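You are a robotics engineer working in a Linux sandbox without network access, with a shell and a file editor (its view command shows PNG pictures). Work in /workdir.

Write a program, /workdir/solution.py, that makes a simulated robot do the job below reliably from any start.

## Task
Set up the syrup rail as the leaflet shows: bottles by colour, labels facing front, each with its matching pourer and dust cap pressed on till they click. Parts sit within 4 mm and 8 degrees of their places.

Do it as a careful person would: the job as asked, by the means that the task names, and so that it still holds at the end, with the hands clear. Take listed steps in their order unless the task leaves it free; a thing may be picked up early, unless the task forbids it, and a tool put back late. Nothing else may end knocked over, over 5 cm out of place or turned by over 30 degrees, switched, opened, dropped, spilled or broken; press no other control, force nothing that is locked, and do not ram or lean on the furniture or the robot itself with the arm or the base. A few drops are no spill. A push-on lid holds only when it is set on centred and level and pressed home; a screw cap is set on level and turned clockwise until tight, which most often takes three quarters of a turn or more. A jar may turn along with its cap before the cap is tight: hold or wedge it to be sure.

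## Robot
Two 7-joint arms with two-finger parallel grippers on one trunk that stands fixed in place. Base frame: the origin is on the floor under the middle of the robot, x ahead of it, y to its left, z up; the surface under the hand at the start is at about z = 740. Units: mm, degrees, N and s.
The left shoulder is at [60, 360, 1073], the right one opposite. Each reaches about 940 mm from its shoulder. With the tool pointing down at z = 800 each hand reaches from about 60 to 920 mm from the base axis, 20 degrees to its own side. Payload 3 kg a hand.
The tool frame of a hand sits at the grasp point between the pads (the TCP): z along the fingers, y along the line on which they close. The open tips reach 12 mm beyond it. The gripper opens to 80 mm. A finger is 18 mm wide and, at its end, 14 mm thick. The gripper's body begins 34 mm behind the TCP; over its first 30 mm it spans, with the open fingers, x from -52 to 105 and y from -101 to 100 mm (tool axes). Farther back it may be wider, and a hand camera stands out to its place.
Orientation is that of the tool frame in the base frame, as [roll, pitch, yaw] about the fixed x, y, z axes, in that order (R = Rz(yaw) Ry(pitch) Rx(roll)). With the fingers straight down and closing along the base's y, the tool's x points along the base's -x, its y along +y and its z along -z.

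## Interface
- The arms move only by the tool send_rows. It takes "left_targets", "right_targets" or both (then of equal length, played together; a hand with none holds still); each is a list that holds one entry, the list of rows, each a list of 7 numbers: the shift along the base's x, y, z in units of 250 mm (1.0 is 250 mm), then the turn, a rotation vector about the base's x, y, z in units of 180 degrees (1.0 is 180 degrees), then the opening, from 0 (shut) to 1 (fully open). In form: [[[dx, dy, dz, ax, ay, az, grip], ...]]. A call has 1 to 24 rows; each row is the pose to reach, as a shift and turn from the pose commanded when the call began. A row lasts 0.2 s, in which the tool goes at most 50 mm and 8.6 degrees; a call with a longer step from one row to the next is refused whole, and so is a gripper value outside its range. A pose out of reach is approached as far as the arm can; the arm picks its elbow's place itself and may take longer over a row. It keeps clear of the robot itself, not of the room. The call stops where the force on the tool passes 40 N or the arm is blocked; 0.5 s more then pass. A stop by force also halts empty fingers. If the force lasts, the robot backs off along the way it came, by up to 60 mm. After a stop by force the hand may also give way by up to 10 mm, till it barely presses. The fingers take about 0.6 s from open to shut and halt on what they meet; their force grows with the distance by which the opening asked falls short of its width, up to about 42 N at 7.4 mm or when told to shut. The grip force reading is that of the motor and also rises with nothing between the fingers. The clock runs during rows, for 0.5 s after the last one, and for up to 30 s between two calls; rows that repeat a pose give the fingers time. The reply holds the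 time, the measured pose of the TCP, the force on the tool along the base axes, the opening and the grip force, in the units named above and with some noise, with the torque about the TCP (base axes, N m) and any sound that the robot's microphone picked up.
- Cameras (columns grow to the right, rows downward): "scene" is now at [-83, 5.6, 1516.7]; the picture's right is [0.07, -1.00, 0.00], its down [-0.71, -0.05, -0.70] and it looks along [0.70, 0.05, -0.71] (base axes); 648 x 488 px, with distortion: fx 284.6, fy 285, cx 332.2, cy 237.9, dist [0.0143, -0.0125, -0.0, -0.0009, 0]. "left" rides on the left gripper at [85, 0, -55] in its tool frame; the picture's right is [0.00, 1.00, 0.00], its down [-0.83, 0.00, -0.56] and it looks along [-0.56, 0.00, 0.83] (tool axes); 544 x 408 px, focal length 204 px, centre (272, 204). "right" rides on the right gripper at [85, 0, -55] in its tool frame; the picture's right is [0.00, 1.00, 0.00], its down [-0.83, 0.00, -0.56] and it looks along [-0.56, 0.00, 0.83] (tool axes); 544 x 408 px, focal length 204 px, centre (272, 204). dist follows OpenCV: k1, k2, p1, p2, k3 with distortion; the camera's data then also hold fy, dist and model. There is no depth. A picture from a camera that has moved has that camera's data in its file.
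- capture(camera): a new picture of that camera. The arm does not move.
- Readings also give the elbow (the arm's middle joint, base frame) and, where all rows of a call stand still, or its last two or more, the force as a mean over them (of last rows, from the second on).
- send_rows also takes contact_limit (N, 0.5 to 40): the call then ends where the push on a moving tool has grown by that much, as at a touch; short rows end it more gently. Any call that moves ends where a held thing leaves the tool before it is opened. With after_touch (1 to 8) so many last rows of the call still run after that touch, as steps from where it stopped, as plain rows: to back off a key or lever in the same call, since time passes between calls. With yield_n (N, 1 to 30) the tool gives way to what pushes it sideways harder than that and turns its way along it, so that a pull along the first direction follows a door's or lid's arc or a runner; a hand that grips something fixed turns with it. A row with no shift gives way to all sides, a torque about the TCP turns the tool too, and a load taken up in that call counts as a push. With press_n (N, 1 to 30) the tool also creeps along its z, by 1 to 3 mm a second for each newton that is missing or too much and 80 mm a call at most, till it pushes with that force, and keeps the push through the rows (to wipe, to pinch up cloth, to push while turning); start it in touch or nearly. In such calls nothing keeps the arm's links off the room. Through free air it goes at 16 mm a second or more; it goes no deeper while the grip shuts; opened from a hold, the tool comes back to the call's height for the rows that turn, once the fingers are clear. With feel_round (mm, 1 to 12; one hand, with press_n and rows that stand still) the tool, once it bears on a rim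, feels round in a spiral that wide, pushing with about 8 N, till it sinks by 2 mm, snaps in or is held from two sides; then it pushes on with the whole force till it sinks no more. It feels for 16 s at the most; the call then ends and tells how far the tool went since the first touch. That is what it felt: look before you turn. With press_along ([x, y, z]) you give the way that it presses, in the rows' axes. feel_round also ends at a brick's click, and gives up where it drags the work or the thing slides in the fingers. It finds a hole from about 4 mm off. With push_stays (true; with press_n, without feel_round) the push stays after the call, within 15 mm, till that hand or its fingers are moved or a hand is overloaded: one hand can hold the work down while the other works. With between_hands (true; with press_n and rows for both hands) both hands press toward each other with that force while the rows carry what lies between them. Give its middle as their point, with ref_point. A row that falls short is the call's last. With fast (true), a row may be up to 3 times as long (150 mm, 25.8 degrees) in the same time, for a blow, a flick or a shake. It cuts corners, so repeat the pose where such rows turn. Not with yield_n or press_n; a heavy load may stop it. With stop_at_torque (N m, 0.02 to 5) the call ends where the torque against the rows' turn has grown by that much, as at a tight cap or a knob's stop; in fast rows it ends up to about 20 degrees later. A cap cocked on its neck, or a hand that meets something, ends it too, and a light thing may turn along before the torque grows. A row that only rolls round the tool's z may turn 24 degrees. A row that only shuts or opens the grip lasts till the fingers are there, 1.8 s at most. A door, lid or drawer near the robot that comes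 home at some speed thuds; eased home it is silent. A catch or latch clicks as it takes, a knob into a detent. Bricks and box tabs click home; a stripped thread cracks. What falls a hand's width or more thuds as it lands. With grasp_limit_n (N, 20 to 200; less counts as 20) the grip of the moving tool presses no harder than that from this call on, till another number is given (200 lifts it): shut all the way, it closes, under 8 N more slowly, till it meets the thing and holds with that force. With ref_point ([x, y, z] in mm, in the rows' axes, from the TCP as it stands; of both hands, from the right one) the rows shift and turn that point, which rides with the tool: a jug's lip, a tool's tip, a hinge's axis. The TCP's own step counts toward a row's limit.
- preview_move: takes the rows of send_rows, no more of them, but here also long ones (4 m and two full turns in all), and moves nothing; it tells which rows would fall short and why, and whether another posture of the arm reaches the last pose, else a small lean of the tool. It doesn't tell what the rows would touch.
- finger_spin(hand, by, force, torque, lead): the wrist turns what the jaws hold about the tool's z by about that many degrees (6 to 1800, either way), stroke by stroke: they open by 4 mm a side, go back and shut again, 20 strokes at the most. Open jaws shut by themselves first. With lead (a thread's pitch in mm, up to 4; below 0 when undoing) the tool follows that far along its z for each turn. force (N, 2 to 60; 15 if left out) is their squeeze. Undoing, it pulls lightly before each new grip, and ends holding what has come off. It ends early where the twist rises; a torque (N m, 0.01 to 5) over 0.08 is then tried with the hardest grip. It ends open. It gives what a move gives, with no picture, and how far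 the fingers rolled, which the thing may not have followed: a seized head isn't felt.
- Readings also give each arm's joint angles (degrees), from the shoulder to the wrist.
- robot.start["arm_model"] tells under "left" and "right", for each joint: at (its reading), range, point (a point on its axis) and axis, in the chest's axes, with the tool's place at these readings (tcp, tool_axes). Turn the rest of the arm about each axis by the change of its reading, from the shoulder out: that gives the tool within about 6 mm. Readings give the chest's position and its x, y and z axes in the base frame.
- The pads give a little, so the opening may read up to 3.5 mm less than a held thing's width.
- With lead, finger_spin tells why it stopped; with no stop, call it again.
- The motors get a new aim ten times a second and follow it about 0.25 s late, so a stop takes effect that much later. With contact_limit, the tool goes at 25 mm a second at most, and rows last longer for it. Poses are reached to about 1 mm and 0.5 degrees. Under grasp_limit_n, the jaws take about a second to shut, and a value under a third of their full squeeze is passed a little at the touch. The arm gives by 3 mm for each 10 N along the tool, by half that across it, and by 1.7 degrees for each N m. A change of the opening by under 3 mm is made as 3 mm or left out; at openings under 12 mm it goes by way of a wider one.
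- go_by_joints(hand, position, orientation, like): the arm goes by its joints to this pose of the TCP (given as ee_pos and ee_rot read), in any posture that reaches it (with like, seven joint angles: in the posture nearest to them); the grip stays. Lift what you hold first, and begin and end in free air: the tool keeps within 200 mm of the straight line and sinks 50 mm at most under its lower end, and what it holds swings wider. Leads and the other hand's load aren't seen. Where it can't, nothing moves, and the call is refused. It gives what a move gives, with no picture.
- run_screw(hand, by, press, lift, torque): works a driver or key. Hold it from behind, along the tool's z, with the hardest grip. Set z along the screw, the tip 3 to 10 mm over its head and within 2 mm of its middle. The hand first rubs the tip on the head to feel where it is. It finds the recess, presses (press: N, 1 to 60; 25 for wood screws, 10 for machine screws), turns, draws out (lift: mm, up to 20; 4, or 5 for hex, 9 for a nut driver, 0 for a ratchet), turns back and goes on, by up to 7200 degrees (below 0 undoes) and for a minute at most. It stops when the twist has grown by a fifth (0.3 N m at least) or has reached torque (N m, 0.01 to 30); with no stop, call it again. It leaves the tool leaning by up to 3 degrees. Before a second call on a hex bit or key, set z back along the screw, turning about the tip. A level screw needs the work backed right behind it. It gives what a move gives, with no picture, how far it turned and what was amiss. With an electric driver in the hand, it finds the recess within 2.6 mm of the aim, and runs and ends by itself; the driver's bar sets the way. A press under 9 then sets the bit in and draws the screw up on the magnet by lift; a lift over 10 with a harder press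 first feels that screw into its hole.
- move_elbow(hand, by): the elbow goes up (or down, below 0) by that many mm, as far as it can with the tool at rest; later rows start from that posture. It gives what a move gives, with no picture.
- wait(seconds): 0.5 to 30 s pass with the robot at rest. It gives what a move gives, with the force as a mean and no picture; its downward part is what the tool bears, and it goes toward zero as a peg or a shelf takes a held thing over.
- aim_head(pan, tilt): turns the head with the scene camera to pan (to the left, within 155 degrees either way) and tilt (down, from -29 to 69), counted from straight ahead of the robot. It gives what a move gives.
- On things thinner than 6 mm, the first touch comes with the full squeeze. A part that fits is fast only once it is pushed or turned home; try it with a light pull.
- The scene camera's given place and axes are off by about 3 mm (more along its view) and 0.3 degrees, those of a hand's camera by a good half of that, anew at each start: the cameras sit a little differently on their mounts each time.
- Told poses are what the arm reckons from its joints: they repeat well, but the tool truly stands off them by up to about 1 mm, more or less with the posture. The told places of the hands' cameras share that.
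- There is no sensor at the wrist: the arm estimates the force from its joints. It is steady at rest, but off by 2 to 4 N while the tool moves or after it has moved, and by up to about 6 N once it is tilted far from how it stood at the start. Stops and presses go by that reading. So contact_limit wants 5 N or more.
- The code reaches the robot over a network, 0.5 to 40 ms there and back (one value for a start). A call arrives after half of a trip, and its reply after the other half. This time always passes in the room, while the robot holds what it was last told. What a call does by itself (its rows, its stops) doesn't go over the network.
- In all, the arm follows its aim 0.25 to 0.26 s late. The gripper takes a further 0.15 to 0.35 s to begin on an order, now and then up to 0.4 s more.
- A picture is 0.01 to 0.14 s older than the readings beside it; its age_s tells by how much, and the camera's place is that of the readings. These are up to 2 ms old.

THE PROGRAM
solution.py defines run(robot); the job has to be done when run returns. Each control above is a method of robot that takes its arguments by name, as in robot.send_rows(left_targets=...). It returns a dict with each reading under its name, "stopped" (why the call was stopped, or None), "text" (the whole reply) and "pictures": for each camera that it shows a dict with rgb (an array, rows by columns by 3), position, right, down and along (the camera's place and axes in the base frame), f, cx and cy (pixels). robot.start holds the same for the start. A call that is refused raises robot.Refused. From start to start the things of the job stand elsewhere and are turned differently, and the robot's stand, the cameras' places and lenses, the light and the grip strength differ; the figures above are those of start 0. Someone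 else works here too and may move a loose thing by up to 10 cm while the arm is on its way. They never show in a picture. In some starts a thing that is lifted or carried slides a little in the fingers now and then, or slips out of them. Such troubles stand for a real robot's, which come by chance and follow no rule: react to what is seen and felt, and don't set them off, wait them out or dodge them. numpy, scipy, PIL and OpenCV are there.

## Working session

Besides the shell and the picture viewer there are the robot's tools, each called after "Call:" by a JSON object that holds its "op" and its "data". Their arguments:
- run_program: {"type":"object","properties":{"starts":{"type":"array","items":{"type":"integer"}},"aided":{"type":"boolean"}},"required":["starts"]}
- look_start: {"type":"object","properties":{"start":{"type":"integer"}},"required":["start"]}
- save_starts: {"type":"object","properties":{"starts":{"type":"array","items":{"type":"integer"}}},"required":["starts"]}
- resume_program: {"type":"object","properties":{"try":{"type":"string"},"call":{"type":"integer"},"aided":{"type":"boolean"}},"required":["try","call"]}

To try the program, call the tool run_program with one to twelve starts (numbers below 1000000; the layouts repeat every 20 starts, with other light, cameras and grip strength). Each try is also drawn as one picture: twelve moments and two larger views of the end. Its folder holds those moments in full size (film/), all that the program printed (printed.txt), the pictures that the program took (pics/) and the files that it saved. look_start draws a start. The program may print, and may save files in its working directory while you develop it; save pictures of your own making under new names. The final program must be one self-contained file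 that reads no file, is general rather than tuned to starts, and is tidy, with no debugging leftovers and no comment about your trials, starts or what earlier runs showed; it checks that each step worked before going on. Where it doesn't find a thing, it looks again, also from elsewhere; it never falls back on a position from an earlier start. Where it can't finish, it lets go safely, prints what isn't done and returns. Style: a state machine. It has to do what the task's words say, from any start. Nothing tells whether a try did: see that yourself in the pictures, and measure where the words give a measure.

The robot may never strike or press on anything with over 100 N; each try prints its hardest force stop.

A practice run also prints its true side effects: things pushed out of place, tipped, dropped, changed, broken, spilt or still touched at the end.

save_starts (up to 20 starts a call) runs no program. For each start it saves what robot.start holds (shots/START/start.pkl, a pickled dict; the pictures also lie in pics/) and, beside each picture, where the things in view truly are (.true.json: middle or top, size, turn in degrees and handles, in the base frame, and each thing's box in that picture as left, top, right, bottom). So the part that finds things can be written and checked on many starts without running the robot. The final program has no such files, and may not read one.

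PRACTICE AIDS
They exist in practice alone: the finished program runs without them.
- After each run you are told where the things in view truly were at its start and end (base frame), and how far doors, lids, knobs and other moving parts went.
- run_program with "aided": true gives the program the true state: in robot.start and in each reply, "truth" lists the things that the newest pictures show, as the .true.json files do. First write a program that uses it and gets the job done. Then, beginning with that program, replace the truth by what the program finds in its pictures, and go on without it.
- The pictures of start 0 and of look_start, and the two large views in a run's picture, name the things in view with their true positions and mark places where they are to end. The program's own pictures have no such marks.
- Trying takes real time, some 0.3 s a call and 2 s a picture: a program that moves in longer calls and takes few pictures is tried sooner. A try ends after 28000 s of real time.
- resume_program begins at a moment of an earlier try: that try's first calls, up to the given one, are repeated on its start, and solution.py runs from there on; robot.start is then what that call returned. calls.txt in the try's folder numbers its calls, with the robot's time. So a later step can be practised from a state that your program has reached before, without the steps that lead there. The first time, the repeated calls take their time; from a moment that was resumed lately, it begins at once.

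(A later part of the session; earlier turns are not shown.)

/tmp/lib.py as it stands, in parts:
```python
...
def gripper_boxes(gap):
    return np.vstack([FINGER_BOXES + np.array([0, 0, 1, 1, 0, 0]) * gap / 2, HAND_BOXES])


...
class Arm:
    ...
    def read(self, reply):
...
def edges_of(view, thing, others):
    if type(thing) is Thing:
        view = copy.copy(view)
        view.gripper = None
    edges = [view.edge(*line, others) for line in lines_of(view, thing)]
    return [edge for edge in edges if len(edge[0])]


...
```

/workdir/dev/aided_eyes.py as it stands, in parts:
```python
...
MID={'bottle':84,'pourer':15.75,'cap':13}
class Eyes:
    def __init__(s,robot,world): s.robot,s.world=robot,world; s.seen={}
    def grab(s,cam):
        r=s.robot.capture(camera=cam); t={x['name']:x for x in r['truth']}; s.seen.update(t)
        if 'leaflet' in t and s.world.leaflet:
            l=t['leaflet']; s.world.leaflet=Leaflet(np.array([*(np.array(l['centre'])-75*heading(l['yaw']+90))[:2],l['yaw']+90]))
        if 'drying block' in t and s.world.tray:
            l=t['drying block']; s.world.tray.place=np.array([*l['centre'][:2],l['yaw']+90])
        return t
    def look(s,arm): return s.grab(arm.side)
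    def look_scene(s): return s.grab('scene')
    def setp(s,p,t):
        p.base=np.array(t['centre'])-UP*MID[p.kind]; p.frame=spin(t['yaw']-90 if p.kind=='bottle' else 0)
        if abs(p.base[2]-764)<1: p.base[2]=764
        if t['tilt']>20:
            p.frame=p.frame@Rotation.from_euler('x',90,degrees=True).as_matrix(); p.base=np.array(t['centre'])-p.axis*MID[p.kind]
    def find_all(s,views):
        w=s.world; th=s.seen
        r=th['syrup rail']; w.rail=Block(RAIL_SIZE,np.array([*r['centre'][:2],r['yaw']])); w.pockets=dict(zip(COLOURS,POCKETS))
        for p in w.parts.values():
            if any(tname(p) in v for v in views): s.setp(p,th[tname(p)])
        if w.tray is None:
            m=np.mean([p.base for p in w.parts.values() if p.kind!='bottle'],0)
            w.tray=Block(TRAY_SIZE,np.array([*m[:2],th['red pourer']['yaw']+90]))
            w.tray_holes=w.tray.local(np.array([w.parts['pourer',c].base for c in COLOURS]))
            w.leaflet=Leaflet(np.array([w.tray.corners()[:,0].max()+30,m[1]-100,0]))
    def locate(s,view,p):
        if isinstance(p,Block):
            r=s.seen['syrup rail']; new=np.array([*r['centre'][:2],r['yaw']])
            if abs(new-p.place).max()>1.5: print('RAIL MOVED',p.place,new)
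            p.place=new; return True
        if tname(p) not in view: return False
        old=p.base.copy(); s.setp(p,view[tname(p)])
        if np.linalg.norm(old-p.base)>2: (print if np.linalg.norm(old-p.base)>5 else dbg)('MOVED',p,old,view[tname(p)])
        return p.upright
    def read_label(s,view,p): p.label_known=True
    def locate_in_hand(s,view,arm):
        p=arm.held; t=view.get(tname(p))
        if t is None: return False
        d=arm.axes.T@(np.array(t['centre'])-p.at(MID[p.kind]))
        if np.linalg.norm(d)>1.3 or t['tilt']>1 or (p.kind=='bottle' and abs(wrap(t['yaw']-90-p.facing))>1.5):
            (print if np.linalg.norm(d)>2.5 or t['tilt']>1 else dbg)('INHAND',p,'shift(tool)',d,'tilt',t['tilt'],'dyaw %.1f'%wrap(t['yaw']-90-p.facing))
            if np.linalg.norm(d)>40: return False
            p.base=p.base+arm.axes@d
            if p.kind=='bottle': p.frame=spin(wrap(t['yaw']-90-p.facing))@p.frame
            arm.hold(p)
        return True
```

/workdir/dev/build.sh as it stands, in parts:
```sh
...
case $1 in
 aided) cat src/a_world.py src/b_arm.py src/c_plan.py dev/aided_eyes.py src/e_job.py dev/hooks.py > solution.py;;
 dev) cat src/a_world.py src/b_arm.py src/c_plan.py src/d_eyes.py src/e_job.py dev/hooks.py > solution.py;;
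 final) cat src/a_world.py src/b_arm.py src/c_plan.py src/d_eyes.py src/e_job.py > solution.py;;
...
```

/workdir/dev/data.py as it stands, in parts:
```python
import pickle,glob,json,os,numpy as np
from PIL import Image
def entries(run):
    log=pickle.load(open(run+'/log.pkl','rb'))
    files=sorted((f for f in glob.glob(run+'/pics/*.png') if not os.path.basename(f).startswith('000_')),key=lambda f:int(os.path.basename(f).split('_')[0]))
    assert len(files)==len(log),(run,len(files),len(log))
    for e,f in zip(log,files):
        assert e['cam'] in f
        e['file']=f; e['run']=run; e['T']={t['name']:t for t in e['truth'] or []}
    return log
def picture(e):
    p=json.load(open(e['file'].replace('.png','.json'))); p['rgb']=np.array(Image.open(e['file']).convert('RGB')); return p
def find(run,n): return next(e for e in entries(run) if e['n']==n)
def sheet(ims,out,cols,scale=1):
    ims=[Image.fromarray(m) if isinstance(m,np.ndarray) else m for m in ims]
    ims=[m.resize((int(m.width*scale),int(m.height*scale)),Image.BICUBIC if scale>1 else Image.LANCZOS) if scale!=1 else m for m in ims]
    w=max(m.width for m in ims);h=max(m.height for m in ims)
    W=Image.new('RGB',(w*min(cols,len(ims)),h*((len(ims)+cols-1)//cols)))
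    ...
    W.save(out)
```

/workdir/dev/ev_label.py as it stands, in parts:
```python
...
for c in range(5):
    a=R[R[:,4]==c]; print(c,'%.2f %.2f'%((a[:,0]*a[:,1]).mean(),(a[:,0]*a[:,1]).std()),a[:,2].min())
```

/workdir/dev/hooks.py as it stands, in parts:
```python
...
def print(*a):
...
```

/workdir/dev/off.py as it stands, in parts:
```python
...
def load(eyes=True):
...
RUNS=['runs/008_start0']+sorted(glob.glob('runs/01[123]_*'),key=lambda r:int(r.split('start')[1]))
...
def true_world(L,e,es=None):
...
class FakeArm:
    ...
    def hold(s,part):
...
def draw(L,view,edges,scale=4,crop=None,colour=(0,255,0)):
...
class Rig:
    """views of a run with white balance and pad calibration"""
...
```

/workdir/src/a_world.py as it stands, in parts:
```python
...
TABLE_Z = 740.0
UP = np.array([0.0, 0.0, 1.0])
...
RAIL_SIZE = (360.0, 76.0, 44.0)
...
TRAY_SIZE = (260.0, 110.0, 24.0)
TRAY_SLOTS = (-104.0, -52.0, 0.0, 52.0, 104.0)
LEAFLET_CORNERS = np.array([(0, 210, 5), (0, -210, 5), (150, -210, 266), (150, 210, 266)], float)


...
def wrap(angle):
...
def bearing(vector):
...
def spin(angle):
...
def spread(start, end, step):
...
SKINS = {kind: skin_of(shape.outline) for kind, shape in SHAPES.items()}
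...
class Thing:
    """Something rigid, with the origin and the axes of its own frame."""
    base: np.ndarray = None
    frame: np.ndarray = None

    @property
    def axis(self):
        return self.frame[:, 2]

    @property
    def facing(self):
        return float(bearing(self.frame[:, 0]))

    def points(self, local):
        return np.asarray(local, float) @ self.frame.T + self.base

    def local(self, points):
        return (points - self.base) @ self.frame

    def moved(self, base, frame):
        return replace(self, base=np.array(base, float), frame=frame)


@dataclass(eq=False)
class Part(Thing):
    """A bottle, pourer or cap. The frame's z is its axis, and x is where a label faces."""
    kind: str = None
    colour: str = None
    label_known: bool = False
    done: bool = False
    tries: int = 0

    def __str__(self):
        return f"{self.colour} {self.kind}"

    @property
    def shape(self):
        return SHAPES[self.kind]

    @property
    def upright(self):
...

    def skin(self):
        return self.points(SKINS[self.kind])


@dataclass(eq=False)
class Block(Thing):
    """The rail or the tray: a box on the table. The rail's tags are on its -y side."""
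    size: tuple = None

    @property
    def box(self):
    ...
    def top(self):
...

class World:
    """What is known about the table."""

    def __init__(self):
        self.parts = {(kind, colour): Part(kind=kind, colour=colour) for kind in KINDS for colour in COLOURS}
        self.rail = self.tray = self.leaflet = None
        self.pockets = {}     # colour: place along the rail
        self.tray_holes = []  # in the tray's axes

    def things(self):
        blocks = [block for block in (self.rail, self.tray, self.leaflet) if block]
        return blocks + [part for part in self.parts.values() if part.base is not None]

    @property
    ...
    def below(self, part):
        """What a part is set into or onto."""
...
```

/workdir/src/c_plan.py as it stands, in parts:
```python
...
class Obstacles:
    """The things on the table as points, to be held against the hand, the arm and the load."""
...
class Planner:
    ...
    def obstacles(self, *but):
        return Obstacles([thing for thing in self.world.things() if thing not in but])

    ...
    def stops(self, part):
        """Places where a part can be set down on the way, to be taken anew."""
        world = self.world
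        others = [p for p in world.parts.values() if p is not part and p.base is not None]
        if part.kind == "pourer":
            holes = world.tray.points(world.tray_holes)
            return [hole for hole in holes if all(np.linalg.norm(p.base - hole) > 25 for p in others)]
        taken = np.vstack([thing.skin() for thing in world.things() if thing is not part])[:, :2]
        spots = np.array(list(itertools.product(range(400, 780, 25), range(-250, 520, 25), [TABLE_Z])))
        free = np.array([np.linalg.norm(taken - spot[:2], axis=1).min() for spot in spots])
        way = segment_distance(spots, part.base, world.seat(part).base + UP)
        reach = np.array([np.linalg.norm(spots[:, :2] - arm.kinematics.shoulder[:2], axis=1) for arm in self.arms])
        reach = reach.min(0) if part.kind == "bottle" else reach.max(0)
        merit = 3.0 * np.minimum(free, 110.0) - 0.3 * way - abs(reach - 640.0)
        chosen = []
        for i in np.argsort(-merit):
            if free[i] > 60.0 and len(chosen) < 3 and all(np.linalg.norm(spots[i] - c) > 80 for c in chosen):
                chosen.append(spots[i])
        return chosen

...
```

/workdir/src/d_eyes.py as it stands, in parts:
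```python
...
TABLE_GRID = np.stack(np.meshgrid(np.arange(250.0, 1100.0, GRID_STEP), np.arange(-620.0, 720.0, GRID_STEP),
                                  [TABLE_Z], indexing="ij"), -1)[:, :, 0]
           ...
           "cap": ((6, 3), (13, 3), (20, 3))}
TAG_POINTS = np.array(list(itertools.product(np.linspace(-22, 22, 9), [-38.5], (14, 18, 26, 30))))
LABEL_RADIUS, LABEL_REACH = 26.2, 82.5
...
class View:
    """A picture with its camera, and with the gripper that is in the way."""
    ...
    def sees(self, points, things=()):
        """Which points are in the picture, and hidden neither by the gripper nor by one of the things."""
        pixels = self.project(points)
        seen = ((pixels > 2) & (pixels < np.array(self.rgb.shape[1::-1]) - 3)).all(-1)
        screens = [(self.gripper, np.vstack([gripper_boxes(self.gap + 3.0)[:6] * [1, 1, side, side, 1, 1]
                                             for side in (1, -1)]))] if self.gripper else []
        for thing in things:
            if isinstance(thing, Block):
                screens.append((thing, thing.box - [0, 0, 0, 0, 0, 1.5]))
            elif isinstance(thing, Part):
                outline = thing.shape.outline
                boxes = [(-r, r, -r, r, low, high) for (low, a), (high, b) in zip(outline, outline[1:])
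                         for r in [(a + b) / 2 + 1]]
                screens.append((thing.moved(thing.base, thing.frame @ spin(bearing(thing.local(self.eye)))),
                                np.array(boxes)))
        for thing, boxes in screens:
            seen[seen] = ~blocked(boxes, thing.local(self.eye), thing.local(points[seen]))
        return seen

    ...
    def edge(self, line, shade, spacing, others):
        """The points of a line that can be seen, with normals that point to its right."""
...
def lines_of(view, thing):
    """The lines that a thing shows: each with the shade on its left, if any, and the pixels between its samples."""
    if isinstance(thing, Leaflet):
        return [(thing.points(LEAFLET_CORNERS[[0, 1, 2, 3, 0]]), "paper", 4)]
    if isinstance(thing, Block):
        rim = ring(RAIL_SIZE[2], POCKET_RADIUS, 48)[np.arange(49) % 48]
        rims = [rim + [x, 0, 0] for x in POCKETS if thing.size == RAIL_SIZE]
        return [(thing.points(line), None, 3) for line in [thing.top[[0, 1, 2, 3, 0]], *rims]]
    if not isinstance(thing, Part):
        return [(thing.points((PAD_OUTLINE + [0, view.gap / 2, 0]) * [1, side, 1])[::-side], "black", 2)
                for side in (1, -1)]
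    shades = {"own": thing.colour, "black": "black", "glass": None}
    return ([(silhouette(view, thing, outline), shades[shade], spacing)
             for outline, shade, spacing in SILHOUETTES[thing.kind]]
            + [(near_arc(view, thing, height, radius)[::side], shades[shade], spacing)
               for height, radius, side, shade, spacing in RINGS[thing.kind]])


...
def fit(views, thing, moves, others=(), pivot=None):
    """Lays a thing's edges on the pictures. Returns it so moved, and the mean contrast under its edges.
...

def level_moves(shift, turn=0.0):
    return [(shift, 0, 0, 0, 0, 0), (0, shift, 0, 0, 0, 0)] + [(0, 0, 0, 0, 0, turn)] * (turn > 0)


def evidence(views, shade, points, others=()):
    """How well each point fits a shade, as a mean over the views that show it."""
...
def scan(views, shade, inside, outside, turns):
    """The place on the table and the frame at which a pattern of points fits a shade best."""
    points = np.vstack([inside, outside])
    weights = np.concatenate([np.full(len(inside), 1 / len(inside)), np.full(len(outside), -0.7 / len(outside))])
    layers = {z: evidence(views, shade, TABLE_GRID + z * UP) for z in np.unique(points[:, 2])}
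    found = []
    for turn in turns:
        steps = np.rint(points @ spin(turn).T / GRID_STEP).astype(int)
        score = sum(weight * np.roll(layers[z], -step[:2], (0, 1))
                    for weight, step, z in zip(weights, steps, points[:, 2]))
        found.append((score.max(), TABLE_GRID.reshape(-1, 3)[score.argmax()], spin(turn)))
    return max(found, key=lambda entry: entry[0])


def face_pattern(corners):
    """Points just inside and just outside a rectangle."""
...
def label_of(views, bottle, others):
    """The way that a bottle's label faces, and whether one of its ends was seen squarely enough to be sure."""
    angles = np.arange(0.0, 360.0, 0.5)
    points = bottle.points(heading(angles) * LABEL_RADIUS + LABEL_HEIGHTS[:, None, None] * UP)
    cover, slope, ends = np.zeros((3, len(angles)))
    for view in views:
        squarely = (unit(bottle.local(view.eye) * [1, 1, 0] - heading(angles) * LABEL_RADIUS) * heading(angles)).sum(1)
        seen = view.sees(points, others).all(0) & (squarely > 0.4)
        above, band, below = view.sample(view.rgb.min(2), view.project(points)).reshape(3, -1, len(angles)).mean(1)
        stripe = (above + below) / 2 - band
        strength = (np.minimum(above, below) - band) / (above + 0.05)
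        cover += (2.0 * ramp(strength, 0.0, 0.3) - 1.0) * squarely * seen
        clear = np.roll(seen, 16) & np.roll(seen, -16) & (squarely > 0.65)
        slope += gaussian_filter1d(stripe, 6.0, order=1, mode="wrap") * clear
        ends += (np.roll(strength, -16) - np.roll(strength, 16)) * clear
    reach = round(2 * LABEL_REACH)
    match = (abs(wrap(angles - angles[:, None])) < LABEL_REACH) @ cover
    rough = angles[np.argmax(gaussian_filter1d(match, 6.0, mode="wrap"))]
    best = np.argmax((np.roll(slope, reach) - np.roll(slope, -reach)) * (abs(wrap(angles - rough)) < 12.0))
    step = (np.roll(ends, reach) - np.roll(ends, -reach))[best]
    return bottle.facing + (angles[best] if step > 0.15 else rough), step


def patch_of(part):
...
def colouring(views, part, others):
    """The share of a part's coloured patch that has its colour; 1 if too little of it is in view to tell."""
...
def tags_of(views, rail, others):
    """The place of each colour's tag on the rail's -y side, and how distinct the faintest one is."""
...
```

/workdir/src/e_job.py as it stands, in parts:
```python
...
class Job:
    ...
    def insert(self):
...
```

```bash
cd /workdir; python3 - <<'E'
s=open('src/a_world.py').read()
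s=s.replace('''TRAY_SLOTS = (-104.0, -52.0, 0.0, 52.0, 104.0)
LEAFLET_CORNERS = np.array([(0, 210, 5), (0, -210, 5), (150, -210, 266), (150, 210, 266)], float)
''','''LEAFLET_SIZE, LEAFLET_SLOPE = (301.0, 420.0), 60.0
''')
s=s.replace('''    def skin(self):
        return self.points(SKINS[self.kind])
''','''    def skin(self):
        return self.points(SKINS[self.kind])

    def screen(self, eye):
        """A frame, and boxes in it, that hide as much as the part does from the eye."""
        outline = self.shape.outline
        boxes = [(-r, r, -r, r, low, high) for (low, a), (high, b) in zip(outline, outline[1:])
                 for r in [(a + b) / 2 + 1]]
        return Thing(self.base, self.frame @ spin(bearing(self.local(eye)))), np.array(boxes)
''')
a=s.index('    @property\n    def box(self)'); b=s.index('class World')
s=s[:a]+'''    @property
    def face(self):
        return np.array([(-1, -1, 2), (1, -1, 2), (1, 1, 2), (-1, 1, 2)]) * self.size / 2

    def covers(self, points):
        return (abs(self.local(points)[..., :2]) < self.face[2, :2]).all(-1)

    def skin(self):
        x, y, z = self.size
        grid = np.array(list(itertools.product(
            spread(-x / 2, x / 2, 10), spread(-y / 2, y / 2, 10), spread(0, z, 12))))
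        outside = (abs(grid[:, 0]) == x / 2) | (abs(grid[:, 1]) == y / 2) | (grid[:, 2] == z)
        return self.points(grid[outside])

    def screen(self, eye):
        x, y, z = self.size
        return self, np.array([-x / 2, x / 2, -y / 2, y / 2, 0.0, z - 1.5])


class Leaflet(Thing):
    """A sheet that leans back toward its +x; its base lies under the middle of the lower edge."""

    lean = Rotation.from_euler("y", -LEAFLET_SLOPE, degrees=True).as_matrix()
    face = np.array([(0, 0.5, 0), (0, -0.5, 0), (1, -0.5, 0), (1, 0.5, 0)]) * [*LEAFLET_SIZE, 0] @ lean.T + 5 * UP

    def skin(self):
        a, b, _, c = self.face
        return self.points((spread(a, b, 14)[:, None] + spread(0 * a, c - a, 14)).reshape(-1, 3))

    def screen(self, eye):
        height, width = LEAFLET_SIZE
        return Thing(self.base, self.frame @ self.lean), np.array([0, height + 10, -width / 2, width / 2, -5, 0])


'''+s[b:]
s=s.replace('''    def things(self):
        blocks = [block for block in (self.rail, self.tray, self.leaflet) if block]
        return blocks + [part for part in self.parts.values() if part.base is not None]
''','''    def things(self, *but):
        """The things whose places are known."""
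        return [thing for thing in (self.rail, self.tray, self.leaflet, *self.parts.values())
                if thing.base is not None and thing not in but]
''')
s=s.replace('''        self.rail = self.tray = self.leaflet = None
''','''        self.rail, self.tray, self.leaflet = Block(size=RAIL_SIZE), Block(size=TRAY_SIZE), Leaflet()
''')
s=s.rstrip('\n')+'''

    def settled(self, part, places):
        """The places, each at the height at which the part would stand there."""
        heights = TABLE_Z + TRAY_SIZE[2] * self.tray.covers(places)
        if self.pockets and (part.kind == "bottle" or self.below(part).done):
            seat = self.seat(part).base
            heights = np.where(np.linalg.norm((places - seat)[..., :2], axis=-1) < 12.0, seat[2], heights)
        return np.concatenate([places[..., :2], np.asarray(heights)[..., None]], -1)


'''
open('src/a_world.py','w').write(s)

s=open('src/d_eyes.py').read()
a=s.index('        screens = [(self.gripper'); b=s.index('        for thing, boxes in screens:')
s=s[:a]+'''        screens = [thing.screen(self.eye) for thing in things]
        if self.gripper:
            boxes = gripper_boxes(self.gap + 3.0)[:6]
            screens.append((self.gripper, np.vstack([boxes, boxes * [1, 1, -1, -1, 1, 1]])))
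'''+s[b:]
s=s.replace('thing.points(LEAFLET_CORNERS[[0, 1, 2, 3, 0]])','thing.points(thing.face[[0, 1, 2, 3, 0]])').replace('thing.top[','thing.face[')
s=s.replace('''def level_moves(shift, turn=0.0):
    return [(shift, 0, 0, 0, 0, 0), (0, shift, 0, 0, 0, 0)] + [(0, 0, 0, 0, 0, turn)] * (turn > 0)
''','''def shifts(*vectors):
    return [(*vector, 0, 0, 0) for vector in vectors]


def level_moves(shift, turn=0.0):
    return shifts((shift, 0, 0), (0, shift, 0)) + [(0, 0, 0, 0, 0, turn)] * (turn > 0)
''')
s=s.replace('''    return bottle.facing + (angles[best] if step > 0.15 else rough), step''','''    return bottle.facing + (angles[best] if step > 0.15 else rough), step > 0.35''')
s=s.rstrip('\n')+'''


class Eyes:
    """Takes the pictures and keeps the world up to date with them."""

    def __init__(self, robot, world):
        self.robot, self.world = robot, world
        self.whites = {}

    def look(self, arm=None):
        """A view from a hand's camera, or from the head's. The pads show how a hand's camera sits on its mount."""
        camera = arm.side if arm else "scene"
        picture = self.robot.capture(camera=camera)["pictures"][camera]
        view = View(picture, arm, self.whites)
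        if arm and not arm.camera_shift.any():
            pads, support = fit([view], view.gripper, shifts(*6.0 * np.eye(3)))
            if support > LEAST_SUPPORT["pads"]:
                arm.camera_shift = -view.gripper.local(pads.base)
                view = View(picture, arm, self.whites)
        return view

    def locate(self, views, thing, reach, guesses=None):
        """Measures where a thing is, within reach of its known place or of a guess. Returns whether it is there."""
        others, is_part = self.world.things(thing), isinstance(thing, Part)
        moves = level_moves(reach, 0.0 if is_part else reach / 4)
        fits = [fit(views, guess, moves, others) for guess in ([thing] if guesses is None else guesses)]
        if is_part:
            fits = [(found, support) for found, support in fits if colouring(views, found, others) > LEAST_COLOURING]
        found, support = max(fits, key=lambda entry: entry[1], default=(None, 0.0))
        if support < LEAST_SUPPORT["part" if is_part else "block"]:
            return False
        thing.base, thing.frame = found.base, found.frame
        return True

    def find_block(self, views, block, shade):
        """Looks all over the table for the rail, the tray or the leaflet. Returns whether it was found."""
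        known = block.base is not None
        turns = block.facing + np.arange(-88.0, 90.0, 4.0) if known else np.arange(0.0, 360.0, 4.0)
        guess = block.moved(*scan(views, shade, *face_pattern(block.face), turns))
        return self.locate(views, block, 14.0, [guess] + [block] * known)

    def find_part(self, views, part):
        """Looks all over the table for a part. Returns whether it was found."""
        others, patch = self.world.things(part), patch_of(part)
        reach = 6.0 + max(radius for _, radius in part.shape.outline)
        bases = self.world.settled(part, TABLE_GRID)
        bases = bases[evidence(views, part.colour, bases + patch.mean(0)) > 0.2]
        scores = evidence(views, part.colour, bases[:, None] + patch, others).mean(1) if len(bases) else np.zeros(1)
        guesses = []
        while len(guesses) < 4 and scores.max() > LEAST_COLOURING:
            guesses.append(part.moved(bases[scores.argmax()], np.eye(3)))
            scores[np.linalg.norm(bases - guesses[-1].base, axis=1) < reach] = 0.0
        return self.locate(views, part, reach, guesses)

    def absent(self, views, parts):
        """Those of the parts whose colour the views show not to be at their places."""
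        return [part for part in parts
                if part.base is not None and colouring(views, part, self.world.things(part)) < LEAST_COLOURING / 2]

    def read_tags(self, views):
        """Finds the rail's front, and which pocket takes which colour. Returns whether the tags were legible."""
        rail = self.world.rail
        for frame in (rail.frame, rail.frame @ spin(180.0)):
            pockets, faintest = tags_of(views, rail.moved(rail.base, frame), self.world.things(rail))
            if faintest > 0.03:
                rail.frame, self.world.pockets = frame, pockets
                return True
        return False

    def read_label(self, views, bottle):
        """Turns a bottle's frame to its label. It is known once a sure reading bears out the one before."""
        facing, sure = label_of(views, bottle, self.world.things(bottle))
        bottle.label_known = sure and abs(wrap(facing - bottle.facing)) < 25.0
        bottle.frame = spin(facing)

    def locate_in_hand(self, view, arm):
        """Measures how far the held part has slid in the fingers. Returns whether it is there."""
        part, across = arm.held, arm.axes[:, 1]
        others, ahead = self.world.things(part), np.cross(across, UP)
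        kept, kept_support = fit([view], part, shifts(1.5 * ahead, across), others)
        slid, slid_support = max((fit([view], part.moved(kept.base - drop * UP, part.frame),
                                      shifts(11.0 * ahead, 2.5 * UP), others) for drop in range(-5, 26, 5)),
                                 key=lambda entry: entry[1])
        if slid_support > 1.1 * kept_support and np.linalg.norm(slid.base - part.base) > 2.5:
            part.base = slid.base
            arm.hold(part)
        return max(kept_support, slid_support) > LEAST_SUPPORT["held"]


'''
s=s.replace('''    """The place on the table and the frame at which a pattern of points fits a shade best."""''','''    """The place on the table and the frame at which a pattern of points fits a shade best."""''')
s=s.replace("    return max(found, key=lambda entry: entry[0])\n","    return max(found, key=lambda entry: entry[0])[1:]\n")
s=s.replace('''TAG_POINTS =''','''LEAST_SUPPORT = {"pads": 0.4, "block": 0.3, "part": 0.21, "held": 0.13}
LEAST_COLOURING = 0.35
TAG_POINTS =''',1)
open('src/d_eyes.py','w').write(s)
s=open('src/c_plan.py').read()
s=s.replace("Obstacles([thing for thing in self.world.things() if thing not in but])","Obstacles(self.world.things(*but))")
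s=s.replace("for thing in world.things() if thing is not part]","for thing in world.things(part)]")
open('src/c_plan.py','w').write(s)
E
cat > dev/ev_survey.py <<'E'
import sys,time; sys.path.insert(0,'dev')
from off import *
L=load(); ims=[]
for r in RUNS[int(sys.argv[1])::2]:
    rig=Rig(L,r); vs=[rig.view(e) for e in rig.es[:3]]; T=true_world(L,rig.es[5],rig.es); T.rail=true_world(L,rig.es[3]).rail
    w=L.World(); E=L.Eyes(None,w); t=time.time(); out=[]
    for th,tt,sh in((w.rail,T.rail,'steel'),(w.tray,T.tray,'wood'),(w.leaflet,T.leaflet,'paper')):
        ok=E.find_block(vs,th,sh); out.append('%.1f'%np.linalg.norm(th.base-tt.base) if ok else 'MISS')
    t1=time.time()
    for kind in L.KINDS:
        V=vs if kind=='bottle' or len(sys.argv)>2 else vs+[rig.view(rig.es[5])]
        er=[np.linalg.norm(w.parts[kind,c].base-T.parts[kind,c].base) if E.find_part(V,w.parts[kind,c]) else -1 for c in L.COLOURS]
        out.append(np.array(er).round(1))
    print('%-8s'%r[9:],*out,'%.1fs %.1fs'%(t1-t,time.time()-t1))
E
python3 dev/ev_survey.py 0 > /tmp/o0 2>&1 & (sleep 3; python3 dev/ev_survey.py 1); wait; cat /tmp/o0
```

```text
start1   1.1 0.2 14.9 [0.3 0.7 1.5 1.2 0.2] [0.8 0.6 1.6 0.8 0.8] [0.5 1.8 0.4 0.2 0.7] 3.5s 9.5s
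start3   2.8 2.5 47.1 [2.9 2.4 3.8 0.1 2.4] [0.6 0.1 2.  0.9 0.4] [0.5 1.1 1.4 0.4 1.4] 3.5s 8.0s
start4   1.3 1.6 82.1 [0.9 2.8 0.2 3.9 1.2] [0.5 0.6 0.2 0.8 1.4] [0.7 0.7 0.8 0.5 0.3] 3.7s 10.5s
start6   0.2 2.2 87.1 [1.  1.  0.7 0.5 1.2] [0.9 0.2 1.7 0.6 0.2] [0.9 0.6 0.3 0.5 0.7] 3.8s 9.0s
start8   4.0 3.0 57.0 [1.3 4.2 2.1 1.3 2.9] [1.2 0.3 1.8 1.  1.4] [1.2 2.6 0.9 2.2 1.5] 3.9s 10.3s
start10  3.8 2.2 128.8 [2.3 7.4 3.2 2.  3.1] [1.1 1.  2.6 0.8 1.4] [1.1 2.  1.8 2.6 2.3] 3.9s 9.6s
start12  3.0 3.4 108.5 [0.6 3.2 1.5 0.6 1.3] [1.3 0.2 1.7 0.2 0.2] [1.  1.3 0.9 0.9 1.1] 3.7s 9.7s
start14  1.7 0.1 110.8 [0.2 2.2 2.9 1.5 1. ] [1.7 0.8 2.7 0.3 1.4] [1.3 3.7 1.9 2.1 2.6] 3.6s 10.9s
start16  1.6 1.5 77.3 [0.7 0.8 1.  0.1 0.4] [0.3 0.9 0.6 0.3 0.1] [1.2 0.8 1.4 0.7 0.8] 3.7s 8.6s
start18  0.8 1.9 51.6 [0.7 1.7 0.4 0.3 0.3] [0.6 0.5 0.5 0.2 0.6] [0.3 1.3 0.9 0.3 0.5] 3.5s 11.0s
start21  0.5 1.8 30.3 [0.6 1.  2.2 1.7 0.5] [1.2 0.8 1.4 0.6 1.3] [1.  2.7 0.8 0.7 1.4] 3.5s 9.4s
start28  2.5 4.6 53.9 [0.3 0.9 1.8 0.8 3.7] [0.4 1.  0.3 0.8 0.2] [0.6 0.3 0.8 0.5 1. ] 3.5s 10.0s
start0   0.7 0.0 126.8 [0.1 0.8 0.9 1.4 1.2] [0.8 1.4 0.5 1.  0.5] [0.5 0.8 0.6 0.1 0.8] 3.4s 9.9s
start2   0.8 3.6 122.5 [2.3 2.2 3.2 1.2 1.3] [1.5 0.2 1.8 0.8 1. ] [  1.2   2.1 223.5   1.1   1.9] 3.5s 9.5s
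start3   2.2 2.5 47.1 [3.1 1.9 3.9 0.2 2.5] [0.9 0.1 2.3 0.9 0.2] [0.5 1.2 1.2 0.3 1.5] 3.6s 8.6s
start5   1.2 5.3 98.4 [1.3 2.2 1.5 0.8 2.3] [1.  1.6 0.6 1.2 1.2] [1.1 0.5 0.4 0.6 1.1] 3.7s 9.2s
start7   2.6 2.7 76.1 [0.5 0.5 3.4 0.5 0.5] [1.  0.1 0.4 0.2 0.6] [1.2 0.5 1.  2.  2.2] 3.8s 10.5s
start9   0.6 0.9 135.9 [0.7 1.  0.6 0.3 0.5] [0.7 0.4 0.9 0.5 1.2] [0.6 1.5 0.3 0.8 1. ] 3.8s 10.2s
start11  1.5 0.6 79.7 [1.8 2.2 1.8 1.3 1. ] [0.9 0.7 1.  1.  0.7] [0.5 1.8 1.9 0.9 1.7] 3.8s 10.0s
start13  1.2 2.4 145.2 [  1.1 182.5   0.7   0.8   1.9] [0.3 0.3 0.6 0.6 0.3] [0.3 0.4 0.3 0.5 0.2] 3.7s 10.7s
start15  2.0 2.1 12.7 [1.4 3.3 2.1 1.4 3.1] [1.7 1.1 1.8 1.2 1.4] [2.2 2.5 2.  2.4 2.2] 3.6s 8.2s
start17  0.7 0.7 97.2 [0.5 3.9 0.3 1.8 0.5] [1.3 0.8 1.2 1.  1.2] [  1.3   0.7 213.3   0.6   0.6] 3.5s 8.7s
start19  2.2 5.0 60.0 [1.5 3.6 1.5 0.7 2. ] [0.8 0.6 1.1 0.9 1. ] [0.4 0.8 0.7 1.5 0.5] 3.6s 9.4s
start23  2.4 3.7 49.9 [2.5 2.8 3.  4.1 3.3] [1.6 2.  2.4 2.1 1.5] [1.5 1.2 0.8 1.7 1.8] 3.4s 8.4s
start30  2.9 0.7 131.0 [0.4 1.2 1.8 0.7 1.7] [1.8 1.3 1.4 1.1 1.6] [1.  1.4 1.2 1.  2. ] 3.6s 8.5s
```

```bash
cd /workdir; cat > /tmp/s4.py <<'E'
import sys,time; sys.path.insert(0,'dev')
from off import *
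L=load(); ims=[]
fit0=L.fit
for r,key in(('runs/011_start2',('cap','yellow')),('runs/013_start17',('cap','yellow')),('runs/012_start13',('bottle','green'))):
    rig=Rig(L,r); vs=[rig.view(e) for e in rig.es[:3]]; T=true_world(L,rig.es[5],rig.es)
    w=L.World(); E=L.Eyes(None,w)
    for th,sh in((w.rail,'steel'),(w.tray,'wood'),(w.leaflet,'paper')): E.find_block(vs,th,sh)
    for k,p in w.parts.items():
        V=vs if p.kind=='bottle' else vs+[rig.view(rig.es[5])]
        if k==key:
            def f(views,th,*a):
                q,s=fit0(views,th,*a); print('  ',th.base,q.base,'%.2f %.2f'%(s,L.colouring(views,q,a[1])),[sum(len(e[0]) for e in L.edges_of(v,q,a[1])) for v in views]); return q,s
            L.fit=f; print(r,'true',T.parts[k].base); E.find_part(V,p); L.fit=fit0
            for v in V[:3]: ims.append(draw(L,v,L.edges_of(v,p,()),2,(500,400)))
            break
        E.find_part(V,p)
sheet(ims,'v/a.png',3)
E
python3 /tmp/s4.py
```

```text
runs/011_start2 true [ 519. -268.  764.]
   [ 520. -266.  764.] [ 519.62 -267.72  764.  ] 0.45 0.99 [21, 16, 13, 41]
   [ 706. -164.  764.] [ 719.33 -168.82  764.  ] 0.49 1.00 [5, 4, 3, 2]
   [820. 214. 740.] [834.19 222.37 740.  ] 0.00 1.00 [0, 0, 0, 0]
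   [ 700. -182.  764.] [ 703.8  -182.74  764.  ] 0.32 0.77 [13, 9, 6, 16]
runs/013_start17 true [ 521. -194.  764.]
   [ 520. -194.  764.] [ 522.71 -194.87  764.  ] 0.45 0.97 [21, 16, 12, 26]
   [808. 376. 740.] [809.24 393.47 740.  ] 0.00 1.00 [0, 0, 0, 0]
   [700. -98. 764.] [705.56 -87.23 764.  ] 0.46 1.00 [6, 4, 4, 9]
   [706. -80. 764.] [705.77 -87.45 764.  ] 0.49 1.00 [6, 3, 4, 9]
runs/012_start13 true [756. 345. 740.]
   [748. 340. 740.] [755.69 345.24 740.  ] 0.43 0.74 [126, 119, 82]
   [778. 352. 740.] [755.7  345.32 740.  ] 0.43 0.74 [126, 119, 82]
   [724. 316. 740.] [755.67 345.26 740.  ] 0.43 0.74 [126, 119, 82]
   [670. 208. 740.] [640.67 203.58 740.  ] 0.47 1.00 [26, 29, 15]
```

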